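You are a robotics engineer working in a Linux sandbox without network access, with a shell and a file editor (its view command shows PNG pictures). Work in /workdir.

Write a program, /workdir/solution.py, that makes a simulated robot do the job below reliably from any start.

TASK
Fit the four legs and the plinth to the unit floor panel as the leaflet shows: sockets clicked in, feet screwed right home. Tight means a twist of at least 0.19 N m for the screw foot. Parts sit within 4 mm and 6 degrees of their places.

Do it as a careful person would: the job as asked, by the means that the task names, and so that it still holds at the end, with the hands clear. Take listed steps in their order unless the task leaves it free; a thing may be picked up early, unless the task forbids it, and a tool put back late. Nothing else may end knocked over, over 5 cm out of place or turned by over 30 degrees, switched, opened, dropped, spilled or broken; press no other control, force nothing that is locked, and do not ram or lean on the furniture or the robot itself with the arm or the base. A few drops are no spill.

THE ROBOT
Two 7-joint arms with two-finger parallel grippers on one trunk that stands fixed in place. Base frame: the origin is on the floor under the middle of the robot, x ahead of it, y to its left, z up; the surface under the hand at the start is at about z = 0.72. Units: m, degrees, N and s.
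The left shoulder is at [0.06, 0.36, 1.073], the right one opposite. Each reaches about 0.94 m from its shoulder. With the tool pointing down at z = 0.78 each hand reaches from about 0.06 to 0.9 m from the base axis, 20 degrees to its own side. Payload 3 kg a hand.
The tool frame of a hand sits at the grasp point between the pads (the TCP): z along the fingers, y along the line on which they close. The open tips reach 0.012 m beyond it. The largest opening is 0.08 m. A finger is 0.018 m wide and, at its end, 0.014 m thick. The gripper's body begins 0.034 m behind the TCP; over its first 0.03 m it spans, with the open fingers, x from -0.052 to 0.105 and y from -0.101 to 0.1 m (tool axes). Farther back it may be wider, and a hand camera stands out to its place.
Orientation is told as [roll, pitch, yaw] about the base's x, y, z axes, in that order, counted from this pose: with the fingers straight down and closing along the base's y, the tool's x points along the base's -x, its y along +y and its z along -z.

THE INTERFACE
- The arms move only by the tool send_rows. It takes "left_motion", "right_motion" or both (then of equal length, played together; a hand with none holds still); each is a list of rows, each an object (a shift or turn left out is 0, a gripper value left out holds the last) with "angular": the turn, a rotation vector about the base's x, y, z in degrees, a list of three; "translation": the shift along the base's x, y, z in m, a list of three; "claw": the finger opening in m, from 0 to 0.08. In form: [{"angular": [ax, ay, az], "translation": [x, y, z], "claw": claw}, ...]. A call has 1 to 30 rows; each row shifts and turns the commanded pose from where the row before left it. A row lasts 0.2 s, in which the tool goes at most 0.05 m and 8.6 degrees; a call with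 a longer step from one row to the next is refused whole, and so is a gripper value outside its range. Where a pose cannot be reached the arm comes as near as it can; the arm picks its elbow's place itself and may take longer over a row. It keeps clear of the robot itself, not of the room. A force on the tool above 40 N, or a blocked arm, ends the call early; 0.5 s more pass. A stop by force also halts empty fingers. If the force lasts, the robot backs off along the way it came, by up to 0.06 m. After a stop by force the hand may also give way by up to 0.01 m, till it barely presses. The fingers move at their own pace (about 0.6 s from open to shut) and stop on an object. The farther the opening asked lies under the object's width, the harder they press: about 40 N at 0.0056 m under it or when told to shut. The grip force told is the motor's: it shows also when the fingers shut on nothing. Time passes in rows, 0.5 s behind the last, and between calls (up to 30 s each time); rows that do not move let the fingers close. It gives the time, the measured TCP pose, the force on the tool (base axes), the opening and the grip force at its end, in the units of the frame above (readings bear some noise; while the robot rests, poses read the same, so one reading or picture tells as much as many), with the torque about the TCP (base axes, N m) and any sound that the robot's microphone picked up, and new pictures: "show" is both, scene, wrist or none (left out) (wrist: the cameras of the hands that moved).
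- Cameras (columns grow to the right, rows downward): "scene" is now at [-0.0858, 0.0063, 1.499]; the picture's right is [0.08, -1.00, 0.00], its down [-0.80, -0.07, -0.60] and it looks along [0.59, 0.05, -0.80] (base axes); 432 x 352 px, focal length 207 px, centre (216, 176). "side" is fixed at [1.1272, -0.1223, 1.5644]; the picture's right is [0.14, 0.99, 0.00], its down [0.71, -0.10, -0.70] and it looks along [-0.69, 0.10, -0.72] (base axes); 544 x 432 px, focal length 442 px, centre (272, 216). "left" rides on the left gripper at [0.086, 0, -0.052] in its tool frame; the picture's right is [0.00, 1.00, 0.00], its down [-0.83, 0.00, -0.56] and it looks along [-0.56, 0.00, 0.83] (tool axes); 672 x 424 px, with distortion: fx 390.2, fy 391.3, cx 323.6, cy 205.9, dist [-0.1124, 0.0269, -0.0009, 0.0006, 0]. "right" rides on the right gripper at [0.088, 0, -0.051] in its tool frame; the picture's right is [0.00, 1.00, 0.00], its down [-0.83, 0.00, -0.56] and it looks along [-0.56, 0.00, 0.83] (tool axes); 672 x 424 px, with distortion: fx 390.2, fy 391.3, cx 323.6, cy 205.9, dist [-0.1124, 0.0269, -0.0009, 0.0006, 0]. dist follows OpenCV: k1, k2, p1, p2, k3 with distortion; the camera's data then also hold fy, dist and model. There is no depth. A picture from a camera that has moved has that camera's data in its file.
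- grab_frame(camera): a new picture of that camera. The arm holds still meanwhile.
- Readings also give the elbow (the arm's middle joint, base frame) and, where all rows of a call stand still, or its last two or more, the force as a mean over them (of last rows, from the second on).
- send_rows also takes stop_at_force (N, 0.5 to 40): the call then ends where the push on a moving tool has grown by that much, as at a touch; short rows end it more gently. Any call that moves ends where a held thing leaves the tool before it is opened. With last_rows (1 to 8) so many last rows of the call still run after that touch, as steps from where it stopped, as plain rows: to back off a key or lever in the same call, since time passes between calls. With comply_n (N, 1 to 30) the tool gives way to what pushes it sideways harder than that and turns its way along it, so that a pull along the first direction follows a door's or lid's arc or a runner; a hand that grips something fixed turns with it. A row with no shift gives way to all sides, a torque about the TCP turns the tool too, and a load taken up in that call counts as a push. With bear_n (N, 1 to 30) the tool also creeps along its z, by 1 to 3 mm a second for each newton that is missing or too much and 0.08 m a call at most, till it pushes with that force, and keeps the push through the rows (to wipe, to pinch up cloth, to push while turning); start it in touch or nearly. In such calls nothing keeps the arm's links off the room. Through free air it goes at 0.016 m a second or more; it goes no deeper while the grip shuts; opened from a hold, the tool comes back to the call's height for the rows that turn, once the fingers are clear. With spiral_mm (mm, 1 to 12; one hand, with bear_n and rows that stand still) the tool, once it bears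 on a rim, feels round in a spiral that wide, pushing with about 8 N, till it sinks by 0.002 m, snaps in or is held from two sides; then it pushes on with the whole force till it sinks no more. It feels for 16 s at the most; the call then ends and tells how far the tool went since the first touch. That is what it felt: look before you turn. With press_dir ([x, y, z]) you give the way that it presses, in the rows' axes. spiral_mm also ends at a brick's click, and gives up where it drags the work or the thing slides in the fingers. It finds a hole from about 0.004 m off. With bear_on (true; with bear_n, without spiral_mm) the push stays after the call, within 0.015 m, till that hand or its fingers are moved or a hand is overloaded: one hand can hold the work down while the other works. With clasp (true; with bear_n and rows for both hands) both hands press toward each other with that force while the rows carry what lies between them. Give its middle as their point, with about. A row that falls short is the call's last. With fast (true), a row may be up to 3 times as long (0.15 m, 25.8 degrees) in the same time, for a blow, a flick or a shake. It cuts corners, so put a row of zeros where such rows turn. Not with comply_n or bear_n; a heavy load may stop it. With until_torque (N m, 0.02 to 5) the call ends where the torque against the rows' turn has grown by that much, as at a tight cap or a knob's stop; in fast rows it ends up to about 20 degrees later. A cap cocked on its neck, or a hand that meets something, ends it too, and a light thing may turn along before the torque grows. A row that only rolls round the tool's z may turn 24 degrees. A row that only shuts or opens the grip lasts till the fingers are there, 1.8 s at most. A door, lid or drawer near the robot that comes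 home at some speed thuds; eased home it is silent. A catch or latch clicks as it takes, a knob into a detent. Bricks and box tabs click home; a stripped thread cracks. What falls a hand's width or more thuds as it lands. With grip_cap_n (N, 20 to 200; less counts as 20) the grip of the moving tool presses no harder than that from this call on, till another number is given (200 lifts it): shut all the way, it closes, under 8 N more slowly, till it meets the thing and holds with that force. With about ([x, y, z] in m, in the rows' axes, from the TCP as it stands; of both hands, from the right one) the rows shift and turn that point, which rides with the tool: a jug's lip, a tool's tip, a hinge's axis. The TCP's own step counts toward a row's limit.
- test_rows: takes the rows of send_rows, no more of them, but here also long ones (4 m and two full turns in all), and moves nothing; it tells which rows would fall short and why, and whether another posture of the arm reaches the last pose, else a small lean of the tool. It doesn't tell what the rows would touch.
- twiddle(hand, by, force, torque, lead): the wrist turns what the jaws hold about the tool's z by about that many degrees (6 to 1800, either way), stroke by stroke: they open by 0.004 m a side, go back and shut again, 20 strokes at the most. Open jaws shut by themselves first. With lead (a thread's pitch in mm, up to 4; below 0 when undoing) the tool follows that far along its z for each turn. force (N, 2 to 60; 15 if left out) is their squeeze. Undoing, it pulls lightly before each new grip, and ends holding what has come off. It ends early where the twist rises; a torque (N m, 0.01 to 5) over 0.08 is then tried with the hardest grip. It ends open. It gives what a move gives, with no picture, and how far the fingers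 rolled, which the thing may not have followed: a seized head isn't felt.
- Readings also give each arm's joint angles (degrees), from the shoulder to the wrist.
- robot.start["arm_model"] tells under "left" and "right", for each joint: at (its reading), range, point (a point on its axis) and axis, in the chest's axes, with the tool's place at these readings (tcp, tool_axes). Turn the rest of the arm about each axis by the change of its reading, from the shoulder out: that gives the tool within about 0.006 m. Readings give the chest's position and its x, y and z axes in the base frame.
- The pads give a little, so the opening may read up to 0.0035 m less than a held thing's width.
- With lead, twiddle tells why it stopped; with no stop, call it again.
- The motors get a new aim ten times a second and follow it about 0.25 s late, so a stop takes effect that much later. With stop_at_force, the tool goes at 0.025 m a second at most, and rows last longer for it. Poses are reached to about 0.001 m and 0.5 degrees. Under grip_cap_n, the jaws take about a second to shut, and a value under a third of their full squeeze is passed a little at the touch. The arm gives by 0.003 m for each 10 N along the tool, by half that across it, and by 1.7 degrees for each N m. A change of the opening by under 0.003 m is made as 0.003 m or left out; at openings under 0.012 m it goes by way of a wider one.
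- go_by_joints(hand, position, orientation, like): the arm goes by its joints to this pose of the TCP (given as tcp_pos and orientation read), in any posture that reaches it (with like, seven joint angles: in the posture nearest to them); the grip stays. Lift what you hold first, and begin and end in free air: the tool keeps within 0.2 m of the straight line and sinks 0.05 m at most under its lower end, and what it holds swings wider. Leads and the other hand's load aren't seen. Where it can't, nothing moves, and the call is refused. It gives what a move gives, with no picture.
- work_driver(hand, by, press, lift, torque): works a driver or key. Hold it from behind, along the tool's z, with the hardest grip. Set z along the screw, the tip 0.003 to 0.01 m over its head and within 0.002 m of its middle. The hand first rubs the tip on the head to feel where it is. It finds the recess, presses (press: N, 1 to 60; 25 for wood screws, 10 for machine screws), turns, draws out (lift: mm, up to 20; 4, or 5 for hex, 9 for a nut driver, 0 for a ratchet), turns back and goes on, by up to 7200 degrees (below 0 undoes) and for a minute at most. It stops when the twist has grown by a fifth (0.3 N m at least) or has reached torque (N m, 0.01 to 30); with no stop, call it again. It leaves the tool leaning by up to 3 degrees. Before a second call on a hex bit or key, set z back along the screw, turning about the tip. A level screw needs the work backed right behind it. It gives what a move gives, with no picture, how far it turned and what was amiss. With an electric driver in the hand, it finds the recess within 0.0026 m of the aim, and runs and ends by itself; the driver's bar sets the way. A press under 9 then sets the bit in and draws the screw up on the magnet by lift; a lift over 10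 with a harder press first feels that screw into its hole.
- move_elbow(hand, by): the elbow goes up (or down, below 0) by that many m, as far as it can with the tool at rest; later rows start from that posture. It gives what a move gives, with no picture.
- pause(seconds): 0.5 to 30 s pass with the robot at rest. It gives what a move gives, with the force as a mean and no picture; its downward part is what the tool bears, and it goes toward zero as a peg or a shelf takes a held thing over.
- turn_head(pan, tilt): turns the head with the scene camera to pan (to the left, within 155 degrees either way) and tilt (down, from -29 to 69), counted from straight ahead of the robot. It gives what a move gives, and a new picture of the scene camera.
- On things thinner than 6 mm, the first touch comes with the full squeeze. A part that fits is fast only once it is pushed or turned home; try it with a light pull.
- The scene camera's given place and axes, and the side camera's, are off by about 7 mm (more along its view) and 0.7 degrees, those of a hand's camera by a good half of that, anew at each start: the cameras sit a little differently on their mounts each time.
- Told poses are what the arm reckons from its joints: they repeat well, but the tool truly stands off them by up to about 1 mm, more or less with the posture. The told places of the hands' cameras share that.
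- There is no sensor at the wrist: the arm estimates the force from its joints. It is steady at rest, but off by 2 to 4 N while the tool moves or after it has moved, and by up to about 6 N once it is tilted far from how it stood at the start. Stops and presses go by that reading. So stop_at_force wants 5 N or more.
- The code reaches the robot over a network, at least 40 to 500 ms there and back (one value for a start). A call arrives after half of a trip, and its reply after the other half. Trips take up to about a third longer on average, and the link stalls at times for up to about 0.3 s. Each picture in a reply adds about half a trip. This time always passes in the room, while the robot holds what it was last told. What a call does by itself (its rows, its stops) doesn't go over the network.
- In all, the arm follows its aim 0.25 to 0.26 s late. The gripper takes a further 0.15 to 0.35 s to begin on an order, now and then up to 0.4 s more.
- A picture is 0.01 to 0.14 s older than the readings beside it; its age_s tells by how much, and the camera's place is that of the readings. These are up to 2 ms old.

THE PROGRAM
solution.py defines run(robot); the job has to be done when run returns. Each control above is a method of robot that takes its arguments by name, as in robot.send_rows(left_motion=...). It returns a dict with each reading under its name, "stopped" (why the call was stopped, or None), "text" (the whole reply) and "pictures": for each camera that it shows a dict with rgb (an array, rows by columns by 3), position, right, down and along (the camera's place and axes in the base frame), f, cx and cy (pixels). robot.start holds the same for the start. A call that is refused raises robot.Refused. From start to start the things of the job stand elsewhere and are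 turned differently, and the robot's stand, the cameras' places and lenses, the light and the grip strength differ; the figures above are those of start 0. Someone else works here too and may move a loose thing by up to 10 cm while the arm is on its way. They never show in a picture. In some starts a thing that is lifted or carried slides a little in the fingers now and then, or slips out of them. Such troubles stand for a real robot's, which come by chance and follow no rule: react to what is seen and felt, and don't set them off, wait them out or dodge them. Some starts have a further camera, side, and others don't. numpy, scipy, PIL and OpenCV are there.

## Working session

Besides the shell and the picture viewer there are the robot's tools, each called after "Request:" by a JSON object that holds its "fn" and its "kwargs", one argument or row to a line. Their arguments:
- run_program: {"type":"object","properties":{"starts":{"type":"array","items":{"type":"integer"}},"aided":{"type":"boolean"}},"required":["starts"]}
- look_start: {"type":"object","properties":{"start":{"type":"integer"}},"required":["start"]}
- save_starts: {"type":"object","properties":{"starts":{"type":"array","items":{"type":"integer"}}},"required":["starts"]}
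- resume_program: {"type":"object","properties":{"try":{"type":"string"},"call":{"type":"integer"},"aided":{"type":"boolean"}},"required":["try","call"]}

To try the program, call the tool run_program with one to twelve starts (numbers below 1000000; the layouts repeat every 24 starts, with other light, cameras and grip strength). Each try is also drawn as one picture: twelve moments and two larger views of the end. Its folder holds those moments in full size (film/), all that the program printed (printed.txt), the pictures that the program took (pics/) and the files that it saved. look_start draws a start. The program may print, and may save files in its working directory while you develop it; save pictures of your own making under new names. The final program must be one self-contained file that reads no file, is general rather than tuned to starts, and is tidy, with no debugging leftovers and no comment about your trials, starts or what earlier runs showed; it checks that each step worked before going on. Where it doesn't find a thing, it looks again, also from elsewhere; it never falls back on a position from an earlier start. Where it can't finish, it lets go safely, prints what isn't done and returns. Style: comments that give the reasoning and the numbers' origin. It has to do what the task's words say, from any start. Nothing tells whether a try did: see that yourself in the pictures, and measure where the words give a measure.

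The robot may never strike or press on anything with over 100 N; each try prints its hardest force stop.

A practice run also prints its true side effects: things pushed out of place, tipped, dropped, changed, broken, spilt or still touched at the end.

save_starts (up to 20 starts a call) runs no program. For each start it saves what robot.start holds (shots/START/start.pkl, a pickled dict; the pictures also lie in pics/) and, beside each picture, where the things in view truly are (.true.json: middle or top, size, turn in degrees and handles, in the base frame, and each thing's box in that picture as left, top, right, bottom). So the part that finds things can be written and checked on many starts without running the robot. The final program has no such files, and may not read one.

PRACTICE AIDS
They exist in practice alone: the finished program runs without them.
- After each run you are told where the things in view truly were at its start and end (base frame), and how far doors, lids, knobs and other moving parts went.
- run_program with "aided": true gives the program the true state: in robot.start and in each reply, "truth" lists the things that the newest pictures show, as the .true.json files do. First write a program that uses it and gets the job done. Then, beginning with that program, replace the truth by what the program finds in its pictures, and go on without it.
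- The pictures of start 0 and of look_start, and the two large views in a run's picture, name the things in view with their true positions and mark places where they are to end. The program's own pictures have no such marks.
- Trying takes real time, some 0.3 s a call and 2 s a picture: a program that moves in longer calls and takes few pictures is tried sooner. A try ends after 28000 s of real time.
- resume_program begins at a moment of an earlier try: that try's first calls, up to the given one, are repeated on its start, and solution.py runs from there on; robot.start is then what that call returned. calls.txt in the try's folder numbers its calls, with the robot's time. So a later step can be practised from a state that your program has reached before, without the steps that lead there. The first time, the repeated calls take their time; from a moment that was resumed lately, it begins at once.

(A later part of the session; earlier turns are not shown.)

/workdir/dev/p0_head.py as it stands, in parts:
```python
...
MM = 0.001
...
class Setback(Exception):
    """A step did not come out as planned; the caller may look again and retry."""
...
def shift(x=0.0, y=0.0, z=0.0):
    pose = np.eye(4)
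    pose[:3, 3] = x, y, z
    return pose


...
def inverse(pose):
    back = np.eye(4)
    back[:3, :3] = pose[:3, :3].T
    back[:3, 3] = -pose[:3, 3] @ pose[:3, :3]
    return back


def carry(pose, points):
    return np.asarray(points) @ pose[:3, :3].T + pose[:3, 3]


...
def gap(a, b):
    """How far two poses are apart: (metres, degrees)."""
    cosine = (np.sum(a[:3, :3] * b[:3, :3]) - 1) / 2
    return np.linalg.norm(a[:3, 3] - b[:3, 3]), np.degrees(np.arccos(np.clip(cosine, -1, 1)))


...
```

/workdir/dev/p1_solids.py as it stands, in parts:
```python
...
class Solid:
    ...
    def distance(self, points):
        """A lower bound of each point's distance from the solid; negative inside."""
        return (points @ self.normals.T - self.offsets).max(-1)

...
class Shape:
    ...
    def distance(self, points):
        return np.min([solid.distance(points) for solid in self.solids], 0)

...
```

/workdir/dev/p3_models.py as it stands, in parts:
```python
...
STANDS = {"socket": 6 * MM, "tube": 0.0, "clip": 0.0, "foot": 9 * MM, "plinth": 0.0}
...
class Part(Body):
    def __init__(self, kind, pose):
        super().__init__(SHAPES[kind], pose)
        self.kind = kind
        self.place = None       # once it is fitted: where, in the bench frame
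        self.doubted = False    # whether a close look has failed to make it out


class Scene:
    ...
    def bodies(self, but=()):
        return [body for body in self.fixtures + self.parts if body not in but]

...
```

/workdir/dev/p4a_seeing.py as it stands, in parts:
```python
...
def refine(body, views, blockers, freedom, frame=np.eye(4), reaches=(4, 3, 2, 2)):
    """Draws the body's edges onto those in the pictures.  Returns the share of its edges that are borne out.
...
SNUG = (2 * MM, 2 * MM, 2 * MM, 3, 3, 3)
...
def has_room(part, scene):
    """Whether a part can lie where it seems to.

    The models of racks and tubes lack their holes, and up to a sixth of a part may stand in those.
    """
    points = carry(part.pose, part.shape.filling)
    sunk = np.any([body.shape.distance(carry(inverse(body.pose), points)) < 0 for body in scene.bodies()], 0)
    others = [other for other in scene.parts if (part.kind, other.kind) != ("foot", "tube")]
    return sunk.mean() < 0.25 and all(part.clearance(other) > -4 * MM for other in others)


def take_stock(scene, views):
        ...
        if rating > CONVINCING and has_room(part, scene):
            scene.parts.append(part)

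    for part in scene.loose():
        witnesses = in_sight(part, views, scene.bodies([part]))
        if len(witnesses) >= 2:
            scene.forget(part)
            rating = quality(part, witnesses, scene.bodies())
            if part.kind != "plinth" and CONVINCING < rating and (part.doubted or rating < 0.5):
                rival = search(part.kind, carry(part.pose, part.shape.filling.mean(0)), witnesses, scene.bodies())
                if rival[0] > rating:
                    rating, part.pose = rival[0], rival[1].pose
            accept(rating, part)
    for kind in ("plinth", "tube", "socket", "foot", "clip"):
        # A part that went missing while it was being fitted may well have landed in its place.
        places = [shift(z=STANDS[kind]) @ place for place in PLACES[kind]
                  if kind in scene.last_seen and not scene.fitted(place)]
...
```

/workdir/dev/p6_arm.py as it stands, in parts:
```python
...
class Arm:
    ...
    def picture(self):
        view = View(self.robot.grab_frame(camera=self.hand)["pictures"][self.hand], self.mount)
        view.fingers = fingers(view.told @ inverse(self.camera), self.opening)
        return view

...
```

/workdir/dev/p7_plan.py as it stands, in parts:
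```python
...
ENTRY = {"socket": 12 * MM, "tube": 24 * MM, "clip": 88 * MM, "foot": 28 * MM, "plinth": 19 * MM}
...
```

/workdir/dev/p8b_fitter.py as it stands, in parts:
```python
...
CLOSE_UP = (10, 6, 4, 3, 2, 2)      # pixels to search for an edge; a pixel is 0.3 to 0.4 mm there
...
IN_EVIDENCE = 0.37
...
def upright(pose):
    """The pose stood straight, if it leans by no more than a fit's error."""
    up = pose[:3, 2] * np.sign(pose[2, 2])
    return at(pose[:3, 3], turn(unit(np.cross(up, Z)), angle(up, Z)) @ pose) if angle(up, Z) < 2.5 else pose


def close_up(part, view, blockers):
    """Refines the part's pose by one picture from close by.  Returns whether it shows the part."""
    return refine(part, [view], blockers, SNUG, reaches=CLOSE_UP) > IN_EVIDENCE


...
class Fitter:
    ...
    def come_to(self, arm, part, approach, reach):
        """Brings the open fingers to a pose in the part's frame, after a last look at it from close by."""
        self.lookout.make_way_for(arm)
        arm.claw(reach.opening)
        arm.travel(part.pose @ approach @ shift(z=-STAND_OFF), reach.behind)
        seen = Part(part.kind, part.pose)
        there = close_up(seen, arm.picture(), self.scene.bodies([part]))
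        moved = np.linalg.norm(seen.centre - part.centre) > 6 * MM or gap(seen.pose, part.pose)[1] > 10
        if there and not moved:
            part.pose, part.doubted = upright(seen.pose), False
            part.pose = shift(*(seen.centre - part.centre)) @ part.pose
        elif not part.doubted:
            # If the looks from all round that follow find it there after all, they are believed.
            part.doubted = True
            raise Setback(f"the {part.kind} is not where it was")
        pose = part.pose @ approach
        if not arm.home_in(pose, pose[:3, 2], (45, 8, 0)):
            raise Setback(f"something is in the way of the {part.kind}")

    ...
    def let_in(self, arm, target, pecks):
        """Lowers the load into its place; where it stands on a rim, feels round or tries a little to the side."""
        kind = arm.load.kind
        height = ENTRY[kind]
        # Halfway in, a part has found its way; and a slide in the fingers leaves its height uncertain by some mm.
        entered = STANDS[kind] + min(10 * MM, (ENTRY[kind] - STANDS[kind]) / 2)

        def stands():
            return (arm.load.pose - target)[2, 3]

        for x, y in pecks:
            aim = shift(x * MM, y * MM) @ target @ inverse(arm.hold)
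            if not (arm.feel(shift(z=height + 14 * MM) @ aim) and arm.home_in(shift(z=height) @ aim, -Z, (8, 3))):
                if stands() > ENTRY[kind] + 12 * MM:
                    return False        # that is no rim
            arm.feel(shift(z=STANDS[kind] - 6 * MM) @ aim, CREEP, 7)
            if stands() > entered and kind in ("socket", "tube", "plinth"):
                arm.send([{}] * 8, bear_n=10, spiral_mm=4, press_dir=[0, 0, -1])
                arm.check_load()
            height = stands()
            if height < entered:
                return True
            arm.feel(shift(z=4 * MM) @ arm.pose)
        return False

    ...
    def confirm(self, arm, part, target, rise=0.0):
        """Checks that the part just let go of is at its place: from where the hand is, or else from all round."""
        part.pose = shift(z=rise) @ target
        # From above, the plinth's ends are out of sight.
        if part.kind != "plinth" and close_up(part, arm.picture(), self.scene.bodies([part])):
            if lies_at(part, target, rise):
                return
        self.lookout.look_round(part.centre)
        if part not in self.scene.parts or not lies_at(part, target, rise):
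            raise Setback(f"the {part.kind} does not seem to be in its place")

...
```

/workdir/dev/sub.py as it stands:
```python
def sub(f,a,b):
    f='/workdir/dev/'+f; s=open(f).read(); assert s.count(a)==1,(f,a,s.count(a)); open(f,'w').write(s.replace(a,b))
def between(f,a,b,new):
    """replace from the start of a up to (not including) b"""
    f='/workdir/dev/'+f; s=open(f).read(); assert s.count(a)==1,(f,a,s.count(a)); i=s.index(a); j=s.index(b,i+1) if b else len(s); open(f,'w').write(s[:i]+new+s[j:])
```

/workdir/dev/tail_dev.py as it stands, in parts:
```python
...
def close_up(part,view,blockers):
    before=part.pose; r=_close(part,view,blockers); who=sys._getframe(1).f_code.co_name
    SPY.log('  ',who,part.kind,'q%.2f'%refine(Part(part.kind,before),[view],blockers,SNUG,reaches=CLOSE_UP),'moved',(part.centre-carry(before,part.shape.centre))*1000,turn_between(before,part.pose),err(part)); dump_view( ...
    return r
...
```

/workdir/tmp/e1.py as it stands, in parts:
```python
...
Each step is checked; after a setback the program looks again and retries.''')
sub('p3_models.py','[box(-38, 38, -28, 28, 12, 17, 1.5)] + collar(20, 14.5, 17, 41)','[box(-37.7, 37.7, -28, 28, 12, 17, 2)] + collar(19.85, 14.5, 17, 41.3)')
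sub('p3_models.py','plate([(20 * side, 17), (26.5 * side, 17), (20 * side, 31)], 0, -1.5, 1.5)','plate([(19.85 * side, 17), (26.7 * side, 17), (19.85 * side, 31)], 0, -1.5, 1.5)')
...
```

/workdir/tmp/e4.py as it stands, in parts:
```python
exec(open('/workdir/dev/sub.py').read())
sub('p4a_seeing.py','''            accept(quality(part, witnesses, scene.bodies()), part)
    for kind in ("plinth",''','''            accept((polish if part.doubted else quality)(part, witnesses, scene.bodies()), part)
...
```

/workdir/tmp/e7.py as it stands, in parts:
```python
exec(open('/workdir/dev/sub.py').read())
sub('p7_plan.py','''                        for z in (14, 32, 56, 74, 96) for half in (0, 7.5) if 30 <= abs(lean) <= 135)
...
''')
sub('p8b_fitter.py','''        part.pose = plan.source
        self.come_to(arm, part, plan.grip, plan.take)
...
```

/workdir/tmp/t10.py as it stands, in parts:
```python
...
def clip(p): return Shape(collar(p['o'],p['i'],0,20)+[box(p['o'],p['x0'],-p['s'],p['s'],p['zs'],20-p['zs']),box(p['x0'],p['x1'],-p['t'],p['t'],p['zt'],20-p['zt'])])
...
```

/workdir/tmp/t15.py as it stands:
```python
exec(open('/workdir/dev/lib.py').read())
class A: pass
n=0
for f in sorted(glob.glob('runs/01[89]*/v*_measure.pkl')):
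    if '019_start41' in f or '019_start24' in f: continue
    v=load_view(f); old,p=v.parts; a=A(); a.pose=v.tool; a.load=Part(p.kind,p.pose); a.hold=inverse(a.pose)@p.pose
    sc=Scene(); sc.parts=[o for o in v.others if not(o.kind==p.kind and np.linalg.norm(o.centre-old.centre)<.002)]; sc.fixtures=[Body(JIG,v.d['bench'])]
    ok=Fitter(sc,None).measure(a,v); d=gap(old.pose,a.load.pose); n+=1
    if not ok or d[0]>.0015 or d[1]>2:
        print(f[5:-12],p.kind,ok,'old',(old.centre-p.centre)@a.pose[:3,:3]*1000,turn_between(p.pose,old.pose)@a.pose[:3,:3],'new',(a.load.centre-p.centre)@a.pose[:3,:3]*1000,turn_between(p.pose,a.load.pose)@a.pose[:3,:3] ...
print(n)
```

```bash
cd /workdir; python3 - <<'E'
exec(open('/workdir/dev/sub.py').read())
sub('p4a_seeing.py','''    sunk = np.any([body.shape.distance(carry(inverse(body.pose), points)) < 0 for body in scene.bodies()], 0)
''','''    sunk = np.any([body.shape.distance(carry(inverse(body.pose), points)) < -2 * MM * (body in scene.fixtures)
                   for body in scene.bodies()], 0)
''')
sub('p4a_seeing.py',"(part.doubted or rating < 0.5)","(part.doubts or rating < 0.5)")
sub('p3_models.py',"self.doubted = False    # whether a close look has failed to make it out","self.doubts = 0         # how often a close look has failed to make it out")
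between('p8b_fitter.py','''        there = close_up(seen''','''        pose = part.pose @ approach
        if not arm.home_in''','''        share = close_up(seen, arm.picture(), self.scene.bodies([part]))
        moved = np.linalg.norm(seen.centre - part.centre) > 6 * MM or gap(seen.pose, part.pose)[1] > 10
        if share > IN_EVIDENCE and not moved:
            part.pose, part.doubts = upright(seen.pose), 0
            part.pose = shift(*(seen.centre - part.centre)) @ part.pose
        elif not part.doubts or share < IN_EVIDENCE - 0.13 * part.doubts:
            # The more often the looks from all round find it there after all, the more they are believed.
            part.doubts += 1
            raise Setback(f"the {part.kind} is not where it was")
''')
sub('p8b_fitter.py','''Returns whether it shows the part."""
    return refine(part, [view], blockers, SNUG, reaches=CLOSE_UP) > IN_EVIDENCE''','''Returns the share of its edges that show."""
    return refine(part, [view], blockers, SNUG, reaches=CLOSE_UP)''')
sub('p8b_fitter.py','''close_up(part, arm.picture(), self.scene.bodies([part])):''','''close_up(part, arm.picture(), self.scene.bodies([part])) > IN_EVIDENCE:''')
sub('p8b_fitter.py','''        # Halfway in, a part has found its way; and a slide in the fingers leaves its height uncertain by some mm.
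        entered = STANDS[kind] + min(10 * MM, (ENTRY[kind] - STANDS[kind]) / 2)
''','''        # A third of the way from home, a part has long found its way; its height is uncertain by a few mm.
        entered = STANDS[kind] + np.clip((ENTRY[kind] - STANDS[kind]) / 3, 3 * MM, 6 * MM)
''')
sub('tail_dev.py',"'q%.2f'%refine(Part(part.kind,before),[view],blockers,SNUG,reaches=CLOSE_UP)","'q%.2f'%r")
E
grep -n doubted dev/p*.py; dev/build.sh dev/tail_dev.py; timeout 550 python3 tmp/t15.py
```

```text
2022 solution.py
018_start1/v0173 tube True old [-0.17 -0.48 -0.76] [-0.12  0.71 -1.09] new [-0.41 -0.47  1.67] [-0.16 -0.37 -1.21] (array([ 0.14,  0.84, -0.85]), 0)
018_start1/v0208 tube True old [ 5.46  0.26 17.03] [-1.18  1.61 -1.67] new [ 5.53  0.12 21.6 ] [-0.53  0.13 -0.96] (array([ 0.75, -0.71,  1.64]), 0)
018_start11/v0216 tube True old [-0.65  0.45 -0.88] [-0.21 -0.26 -0.4 ] new [ 0.74  0.45 -1.48] [-0.02 -0.31 -0.53] (array([-0.7 ,  1.59,  1.67]), 0)
018_start13/v0255 tube True old [ 0.4   0.13 -0.68] [ 0.11 -0.45 -3.68] new [-0.01  0.18 -0.35] [ 0.05 -1.83 -4.03] (array([-0.3 ,  0.24, -0.82]), 0)
018_start13/v0585 plinth True old [-6.    0.01  0.17] [0.12 0.4  0.1 ] new [-0.02  0.    0.33] [0.14 0.57 0.08] (array([ 1.  ,  0.59, -2.97]), 0)
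018_start3/v0157 tube True old [ 0.31  1.05 -1.74] [-0.52  0.83 -0.02] new [-0.35  0.77  0.91] [ 0.71 -0.16  2.62] (array([-0.18,  2.26,  0.3 ]), 0)
018_start4/v0549 foot True old [0.14 0.26 0.77] [ 0.26 -0.23  0.34] new [ 1.36  0.27 -0.81] [ 0.07 -1.48 -0.06] (array([ 1.69, -1.35,  0.6 ]), 0)
018_start6/v0535 foot True old [-0.12 -0.18  0.08] [-0.93 -0.66 -1.16] new [ 0.57 -0.29  0.92] [-1.44  2.31 -0.34] (array([-0.69,  0.58,  0.76]), 1)
019_start25/v0155 tube True old [-0.24  1.09  8.65] [-0.22  0.28 -1.37] new [-0.95  1.11 10.76] [ 0.01 -0.12 -1.22] 
019_start25/v0230 clip True old [-0.36  0.18  1.81] [0.33 1.44 0.71] new [-0.35  0.44  2.73] [0.16 3.46 0.1 ] 
019_start25/v0668 plinth True old [-9.51 -0.05 11.67] [-1.16 -7.76  1.39] new [ 0.05 -0.   19.7 ] [ 0.08  0.67 -0.14] 
019_start25/v0670 plinth True old [11.91  0.06  7.64] [ 1.26  8.36 -1.54] new [-0.64  0.03  4.04] [ 0.69  5.36 -0.98] 
019_start33/v0238 tube True old [-3.46  0.14  3.15] [-0.25 -0.08  0.32] new [-0.9   0.18  2.52] [ 0.52  1.61 -0.33] 
019_start42/v0210 tube True old [ 0.32 -0.27 -1.66] [ 0.76 -4.27  0.45] new [-0.74 -0.32 -1.88] [ 0.57 -5.19  0.09] 
019_start44/v0174 tube True old [ 0.73  0.92 -0.76] [-0.75 -0.36 -3.47] new [-0.5   0.78  1.31] [-1.26  0.44 -3.62] 
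019_start46/v0179 tube True old [1.1  1.31 0.34] [-0.17 -0.85 -0.28] new [-0.04  0.92 -0.88] [ 0.4  -2.18  3.55] 
019_start46/v0795 plinth True old [ 0.01 -0.02 -4.76] [-0.39 -0.18  0.13] new [0.04 0.06 0.31] [ 1.01  2.33 -0.75] 
380
```

```bash
cd /workdir; ls; ls dev tmp runs; wc -l dev/p*.py solution.py; cat dev/cfg.json; cat dev/build.sh
```

```text
dev
pics
runs
shots
solution.py
start0
tmp
dev:
build.sh
cfg.json
exp2.py
exp3.py
exp4.py
explib.py
lib.py
mc.py
p0_head.py
p1_solids.py
p2_view.py
p3_models.py
p4a_seeing.py
p4b_bench.py
p5_kin.py
p6_arm.py
p7_plan.py
p8a_lookout.py
p8b_fitter.py
p9_job.py
sub.py
tail_data.py
tail_dev.py
tail_x.py

runs:
002_start1
004_start0
005_start0
006_start2
006_start5
006_start6
006_start7
007_start0
008_start6
009_start0
010_start0
011_start0
012_start0
012_start4
013_start1
013_start11
013_start12
013_start13
013_start16
013_start2
013_start3
013_start5
013_start6
013_start7
013_start8
013_start9
014_start0
014_start1
014_start6
015_start0
015_start10
015_start14
015_start19
015_start6
016_start19
017_start19
018_start1
018_start11
018_start12
018_start13
018_start2
018_start3
018_start4
018_start5
018_start6
018_start7
018_start8
018_start9
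019_start24
019_start25
019_start33
019_start39
019_start40
019_start41
019_start42
019_start43
019_start44
019_start45
019_start46
019_start47
020_start24
020_start26
020_start27
020_start28
020_start29
020_start30
020_start31
020_start32
020_start34
020_start35
020_start36
020_start9

tmp:
a.png
b.png
cal0.py
cal007.pkl
d1.py
d2.py
d3.py
d4.py
d5.py
dev_bak_015
dev_bak_019
dims.py
e1.py
e2.py
e3.py
e4.py
e5.py
e6.py
e7.py
f0.txt
gam.py
k1.py
ls.py
ls2.py
meas0.pkl
meas1.pkl
mont.py
o1
o1.txt
o2
o2.txt
q.pkl
q1.py
r1.py
refit.py
scene0.pkl
scene11.pkl
scene12.pkl
scene13.pkl
scene16.pkl
scene2.pkl
scene3.pkl
scene4.pkl
scene5.pkl
scene7.pkl
scene8.pkl
scene9.pkl
sl.py
st.py
sum.py
t1.py
t10.py
t11.py
t12.py
t13.py
t14.py
t15.py
t16.py
t17.py
t18.py
t19.py
t2.py
t3.py
t4.py
t5.py
t6.py
t7.py
t8.py
t9.py
truth.py
v.py
why.py
z.py
   102 dev/p0_head.py
   191 dev/p1_solids.py
    60 dev/p2_view.py
   149 dev/p3_models.py
   289 dev/p4a_seeing.py
    89 dev/p4b_bench.py
    92 dev/p5_kin.py
   223 dev/p6_arm.py
   222 dev/p7_plan.py
    86 dev/p8a_lookout.py
   310 dev/p8b_fitter.py
   103 dev/p9_job.py
  2022 solution.py
  3938 total
{"views":1,"limit":5400,"quiet":1}
#!/bin/bash
# build.sh [tail.py]: solution.py from the pieces (+ optional development tail)
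cd /workdir; cat dev/p[0-9]*.py $1 > solution.py; python3 -c "import ast;ast.parse(open('solution.py').read())" && wc -l solution.py
```

```bash
cd /workdir; cat dev/p0_head.py dev/p1_solids.py dev/p2_view.py
```

```text
"""Fit four legs and a plinth to a unit floor panel, in the leaflet's order.

The leaflet's steps: sockets into the panel's hole pairs, tubes into the
sockets, clips over the two front tubes, feet into the tubes, plinth down onto
the clips.

Every part is a small solid model.  The hand cameras are first calibrated on
the panel's holes; then parts are found, and measured again once in the hand,
by fitting their models to the pictures.  Grips are chosen by a search that
checks reach and clearance.  A part that lies the wrong way up, or out of reach
of the hand that has to fit it, is first set down on the panel and taken anew.
Each step is checked; after a setback the program looks again and retries.

Lengths are in metres (models are written in mm), angles in degrees, and poses
are 4 x 4 matrices.
"""
import collections
import contextlib
import functools
import itertools

import cv2
import numpy as np
from scipy import ndimage
from scipy.optimize import least_squares
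from scipy.spatial import cKDTree
from scipy.spatial.transform import Rotation

MM = 0.001
HANDS = ("left", "right")
X, Y, Z = np.eye(3)


class Setback(Exception):
    """A step did not come out as planned; the caller may look again and retry."""


# ------------------------------------------------------------------ poses

def shift(x=0.0, y=0.0, z=0.0):
    pose = np.eye(4)
    pose[:3, 3] = x, y, z
    return pose


def turn(axis, degrees=1.0):
    """A turn about the origin; with degrees left out, axis is a rotation vector."""
    pose = np.eye(4)
    pose[:3, :3] = Rotation.from_rotvec(np.multiply(axis, degrees), degrees=True).as_matrix()
    return pose


def inverse(pose):
    back = np.eye(4)
    back[:3, :3] = pose[:3, :3].T
    back[:3, 3] = -pose[:3, 3] @ pose[:3, :3]
    return back


def carry(pose, points):
    return np.asarray(points) @ pose[:3, :3].T + pose[:3, 3]


def at(point, pose):
    """The pose with its origin moved to the point."""
    moved = pose.copy()
    moved[:3, 3] = point
    return moved


def twist(poses, steps, centre):
    """Poses shifted by steps[:3] and turned by steps[3:] (radians) about centre, a point of their own frame."""
    moved = poses.copy()
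    moved[..., :3, :3] = Rotation.from_rotvec(steps[..., 3:]).as_matrix() @ poses[..., :3, :3]
    moved[..., :3, 3] += steps[..., :3] + (poses[..., :3, :3] - moved[..., :3, :3]) @ centre
    return moved


def turn_between(a, b):
    """The rotation vector, in degrees, that takes pose a's axes to pose b's."""
    return Rotation.from_matrix(b[:3, :3] @ a[:3, :3].T).as_rotvec(degrees=True)


def gap(a, b):
    """How far two poses are apart: (metres, degrees)."""
    cosine = (np.sum(a[:3, :3] * b[:3, :3]) - 1) / 2
    return np.linalg.norm(a[:3, 3] - b[:3, 3]), np.degrees(np.arccos(np.clip(cosine, -1, 1)))


def unit(vectors):
    return vectors / np.maximum(np.linalg.norm(vectors, axis=-1, keepdims=True), 1e-12)


def angle(a, b):
    return np.degrees(np.arccos(np.clip(unit(a) @ unit(b), -1, 1)))


def tool_axes(roll=0.0, pitch=0.0, yaw=0.0):
    """The tool's axes for the robot's roll, pitch and yaw (all 0: fingers down)."""
    return turn(Z, yaw) @ turn(Y, pitch) @ turn(X, roll) @ np.diag([-1.0, 1.0, -1.0, 1.0])


# ----------------------------------------------------------------- solids

class Solid:
    """A convex solid through a stack of matching outlines, which are given in mm."""

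    def __init__(self, *outlines):
        self.rings = np.array(outlines) * MM
        self.corners = np.vstack(self.rings)
        lower, upper = self.rings[:-1], self.rings[1:]
        sides = np.cross(np.roll(lower, -1, 1) - lower, upper - lower)
        ends = [np.broadcast_to(np.cross(ring[1] - ring[0], ring[2] - ring[0]), (1, *ring.shape))
                for ring in self.rings[[0, -1]]]
        # Row k holds the normals of the faces under outline k; the first and last rows are the ends.
        faces = unit(np.concatenate([ends[0], sides, ends[1]]))
        on_face = np.concatenate([self.rings[:1], self.rings])
        self.faces = faces * np.sign(np.sum(faces * (on_face - self.corners.mean(0)), -1, keepdims=True))
        distinct = slice(len(lower[0]) - 1, 1 - len(lower[0]))
        self.normals = np.vstack(self.faces)[distinct]
        self.offsets = np.sum(self.normals * np.vstack(on_face)[distinct], 1)

    def distance(self, points):
        """A lower bound of each point's distance from the solid; negative inside."""
        return (points @ self.normals.T - self.offsets).max(-1)

    def hides(self, points, eye):
        """Whether the solid stands between each point and the eye."""
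        height = points @ self.normals.T - self.offsets
        rate = (eye - points) @ self.normals.T
        crossing = -height / np.where(np.abs(rate) < 1e-12, 1e-12, rate)
        enters = np.where(rate < 0, crossing, 0).max(1)
        leaves = np.where(rate >= 0, crossing, 1).min(1)
        return (leaves - enters) * np.linalg.norm(eye - points, axis=1) > 0.3 * MM

    def edges(self):
        """Each edge as (start, end, one face's normal, the other's)."""
        for k, ring in enumerate(self.rings):
            for i, corner in enumerate(ring):
                yield ring[i - 1], corner, self.faces[k, i - 1], self.faces[k + 1, i - 1]
                if k:
                    yield self.rings[k - 1, i], corner, self.faces[k, i - 1], self.faces[k, i]


def box(x0, x1, y0, y1, z0, z1, chamfer=0.0):
    """A box; a chamfer is cut along the edges of its top and bottom."""
    layers = [(z0, chamfer), (z0 + chamfer, 0), (z1 - chamfer, 0), (z1, chamfer)] if chamfer else [(z0, 0), (z1, 0)]
    return Solid(*([(x0 + c, y0 + c, z), (x1 - c, y0 + c, z), (x1 - c, y1 - c, z), (x0 + c, y1 - c, z)]
                   for z, c in layers))


def circle(radius, z, x=0.0, y=0.0, sides=24):
    around = np.arange(sides) * 2 * np.pi / sides
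    return np.c_[x + radius * np.cos(around), y + radius * np.sin(around), np.full(sides, z)]


def turned(profile, x=0.0, y=0.0, sides=24):
    """A round solid from rows of (radius, z)."""
    return Solid(*(circle(radius, z, x, y, sides) for radius, z in profile))


def cylinder(radius, z0, z1, **options):
    return turned([(radius, z0), (radius, z1)], **options)


def collar(outer, inner, z0, z1):
    """A square ring as four walls; outer and inner are half widths."""
    return [box(-outer, outer, inner, outer, z0, z1), box(-outer, outer, -outer, -inner, z0, z1),
            box(inner, outer, -outer, outer, z0, z1), box(-outer, -inner, -outer, outer, z0, z1)]


def plate(outline, axis, low, high):
    """An outline, drawn in the two other axes, drawn out along the given one."""
    return Solid(np.insert(np.array(outline, float), axis, low, 1),
                 np.insert(np.array(outline, float), axis, high, 1))


class Shape:
    """A union of solids, with points along its edges for fitting to pictures.

    bores are (radius, z, x, y) of round holes that open upward: only their rims are modelled.
    """

    def __init__(self, solids, bores=(), spacing=2.5 * MM):
        self.solids = solids
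        self.corners = np.vstack([solid.corners for solid in solids])
        self.low, self.high = self.corners.min(0), self.corners.max(0)
        self.centre = (self.low + self.high) / 2
        self.radius = np.linalg.norm(self.corners - self.centre, axis=1).max()
        rows = []
        for start, end, one, other in itertools.chain(*(solid.edges() for solid in solids)):
            count = max(1, round(np.linalg.norm(end - start) / spacing))
            rows += [(start + (end - start) * (k + 0.5) / count, unit(end - start), one, other)
                     for k in range(count)]
        rows = np.array(rows)
        rows = rows[self._on_true_edge(rows)]
        # The facets that stand for a round face (under 40 degrees) show only as its outline.
        sharp = np.sum(rows[:, 2] * rows[:, 3], 1) < np.cos(np.radians(40))
        rims = [(point * MM, np.cross(Z, unit(point - (x, y, z))), Z, Z)
                for radius, z, x, y in bores for point in circle(radius, z, x, y)]
        rows = np.concatenate([rows, np.reshape(rims, (-1, 4, 3))])
        self.points, self.tangents, self.one, self.other = rows.transpose(1, 0, 2)
        self.sharp = np.r_[sharp, np.ones(len(rims), bool)]

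    def _on_true_edge(self, rows):
        """Drops seams between solids: around those, half or all of a small circle is filled."""
        around = np.radians(np.arange(3.75, 360, 7.5))[:, None, None]
        probes = rows[:, 0] + 0.2 * MM * (np.cos(around) * rows[:, 2]
                                          + np.sin(around) * np.cross(rows[:, 1], rows[:, 2]))
        filled = (self.distance(probes) < 0).mean(0)
        return (filled != 0.5) & (filled < 1)

    def distance(self, points):
        return np.min([solid.distance(points) for solid in self.solids], 0)

    def hides(self, points, eye):
        hidden = np.zeros(len(points), bool)
        for solid in self.solids:
            hidden |= solid.hides(points, eye)
        return hidden

    def facing(self, eye):
        """Of each edge point, how many of its two faces are turned toward the eye."""
        sight = eye - self.points
        return (np.sum(sight * self.one, 1) > 0).astype(int) + (np.sum(sight * self.other, 1) > 0)

    def filling(self):
        """Points spread through the shape, a millimetre or more under its skin."""
        points = np.random.default_rng(0).uniform(self.low, self.high, (3000, 3))
        return points[self.distance(points) < -MM][:120]

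    def outlines(self):
        """For each of the DIRECTIONS, 48 points spread along the silhouette, and the way outward there."""
        points, outward = [], []
        for direction in DIRECTIONS:
            eye = self.centre + 8 * self.radius * direction
            rim = np.flatnonzero(self.facing(eye) == 1)
            across = np.cross(self.tangents[rim], direction)
            across *= np.sign(np.sum(across * (self.one + self.other)[rim], 1))[:, None]
            beside = self.points[rim] + 0.7 * MM * unit(across)
            length = np.cumsum(np.linalg.norm(across, axis=1) * ~self.hides(2 * beside - eye, eye))
            chosen = np.searchsorted(length, (np.arange(48) + 0.5) / 48 * length[-1])
            points.append(self.points[rim[chosen]])
            outward.append(unit(across[chosen]))
        return np.array(points), np.array(outward)


def spiral_directions(count):
    """Directions spread evenly over the sphere, each a golden angle on from the last."""
    z = np.linspace(-1, 1, 2 * count + 1)[1::2]
    around = np.arange(count) * np.pi * (3 - np.sqrt(5))
    return np.c_[np.sqrt(1 - z * z) * np.cos(around), np.sqrt(1 - z * z) * np.sin(around), z]


DIRECTIONS = spiral_directions(300)
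AMPLE = 30 * MM     # gaps wider than this need not be measured


class Body:
    """A shape at a pose."""

    def __init__(self, shape, pose):
        self.shape, self.pose = shape, pose

    @property
    def centre(self):
        return carry(self.pose, self.shape.centre)

    def distance(self, points, limit=AMPLE):
        """A lower bound of the nearest point's distance, up to the limit."""
        local = carry(inverse(self.pose), points)
        near = local[np.all((local > self.shape.low - limit) & (local < self.shape.high + limit), 1)]
        return min(limit, self.shape.distance(near).min()) if len(near) else limit

    def clearance(self, other):
        """The gap to another body: from this one's edges to its faces, and from its corners to this one's."""
        if np.linalg.norm(self.centre - other.centre) > self.shape.radius + other.shape.radius + AMPLE:
            return AMPLE
        return min(other.distance(carry(self.pose, self.shape.points)),
                   self.distance(carry(other.pose, other.shape.corners)))

    def hides(self, points, eye):
        hidden = np.zeros(len(points), bool)
        aside = np.linalg.norm(np.cross(unit(points - eye), self.centre - eye), axis=1)
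        near = aside < self.shape.radius
        if near.any():
            back = inverse(self.pose)
            hidden[near] = self.shape.hides(carry(back, points[near]), carry(back, eye))
        return hidden


# --------------------------------------------------------------- pictures

class View:
    """One picture with its camera.  mount is the calibrated correction of the told pose."""

    def __init__(self, picture, mount=np.eye(4)):
        self.rgb = np.ascontiguousarray(picture["rgb"])
        self.height, self.width = self.rgb.shape[:2]
        self.focal = np.array([picture["f"], picture.get("fy", picture["f"])])
        self.middle = np.array([picture["cx"], picture["cy"]])
        self.lens = np.array(picture.get("dist", np.zeros(5)), float)
        self.told = shift(*picture["position"])
        axes = np.transpose([picture["right"], picture["down"], picture["along"]])
        self.told[:3, :3] = Rotation.from_matrix(axes).as_matrix()
        self.pose = self.told @ mount
        self.colours = self.rgb.astype(np.float32)
        self.fingers = None     # of a hand's camera: the fingers in front of it
        self.likenesses = {}

    @property
    def eye(self):
        return self.pose[:3, 3]

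    def project(self, points, pose=None):
        """Pixels of points in the base frame; points off to the side land off the picture."""
        pose = self.pose if pose is None else pose
        local = (points - pose[:3, 3]) @ pose[:3, :3]
        flat = np.clip(local[..., :2] / np.maximum(local[..., 2:], 1e-3), -1.6, 1.6)
        x, y = flat[..., 0], flat[..., 1]
        k1, k2, p1, p2, k3 = self.lens
        r2 = x * x + y * y
        gain = 1 + r2 * (k1 + r2 * (k2 + r2 * k3))
        bent = np.stack([x * gain + 2 * p1 * x * y + p2 * (r2 + 2 * x * x),
                         y * gain + 2 * p2 * x * y + p1 * (r2 + 2 * y * y)], -1)
        return bent * self.focal + self.middle

    def on_plane(self, pixels, z):
        """Where the pixels' rays meet the level plane at height z."""
        bent = (np.reshape(pixels, (-1, 1, 2)) - self.middle) / self.focal
        flat = cv2.undistortPoints(bent, np.eye(3), self.lens).reshape(-1, 2)
        rays = np.c_[flat, np.ones(len(flat))] @ self.pose[:3, :3].T
        return self.eye + rays * ((z - self.eye[2]) / rays[:, 2])[:, None]

    def shows(self, pixels, border=2):
        return np.all((pixels >= border) & (pixels <= (self.width - 1 - border, self.height - 1 - border)), -1)

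    def draw(self, body):
        """The body's silhouette as a mask."""
        mask = np.zeros((self.height, self.width), np.uint8)
        for solid in body.shape.solids:
            pixels = np.round(self.project(carry(body.pose, solid.corners)) * 16).astype(np.int32)
            cv2.fillConvexPoly(mask, cv2.convexHull(pixels), 1, shift=4)
        return mask


def sample(image, pixels):
    """The image's values at sub-pixel places, given as an array of rows by columns by 2."""
    return cv2.remap(image, pixels.astype(np.float32), None, cv2.INTER_LINEAR, borderMode=cv2.BORDER_REPLICATE)
```

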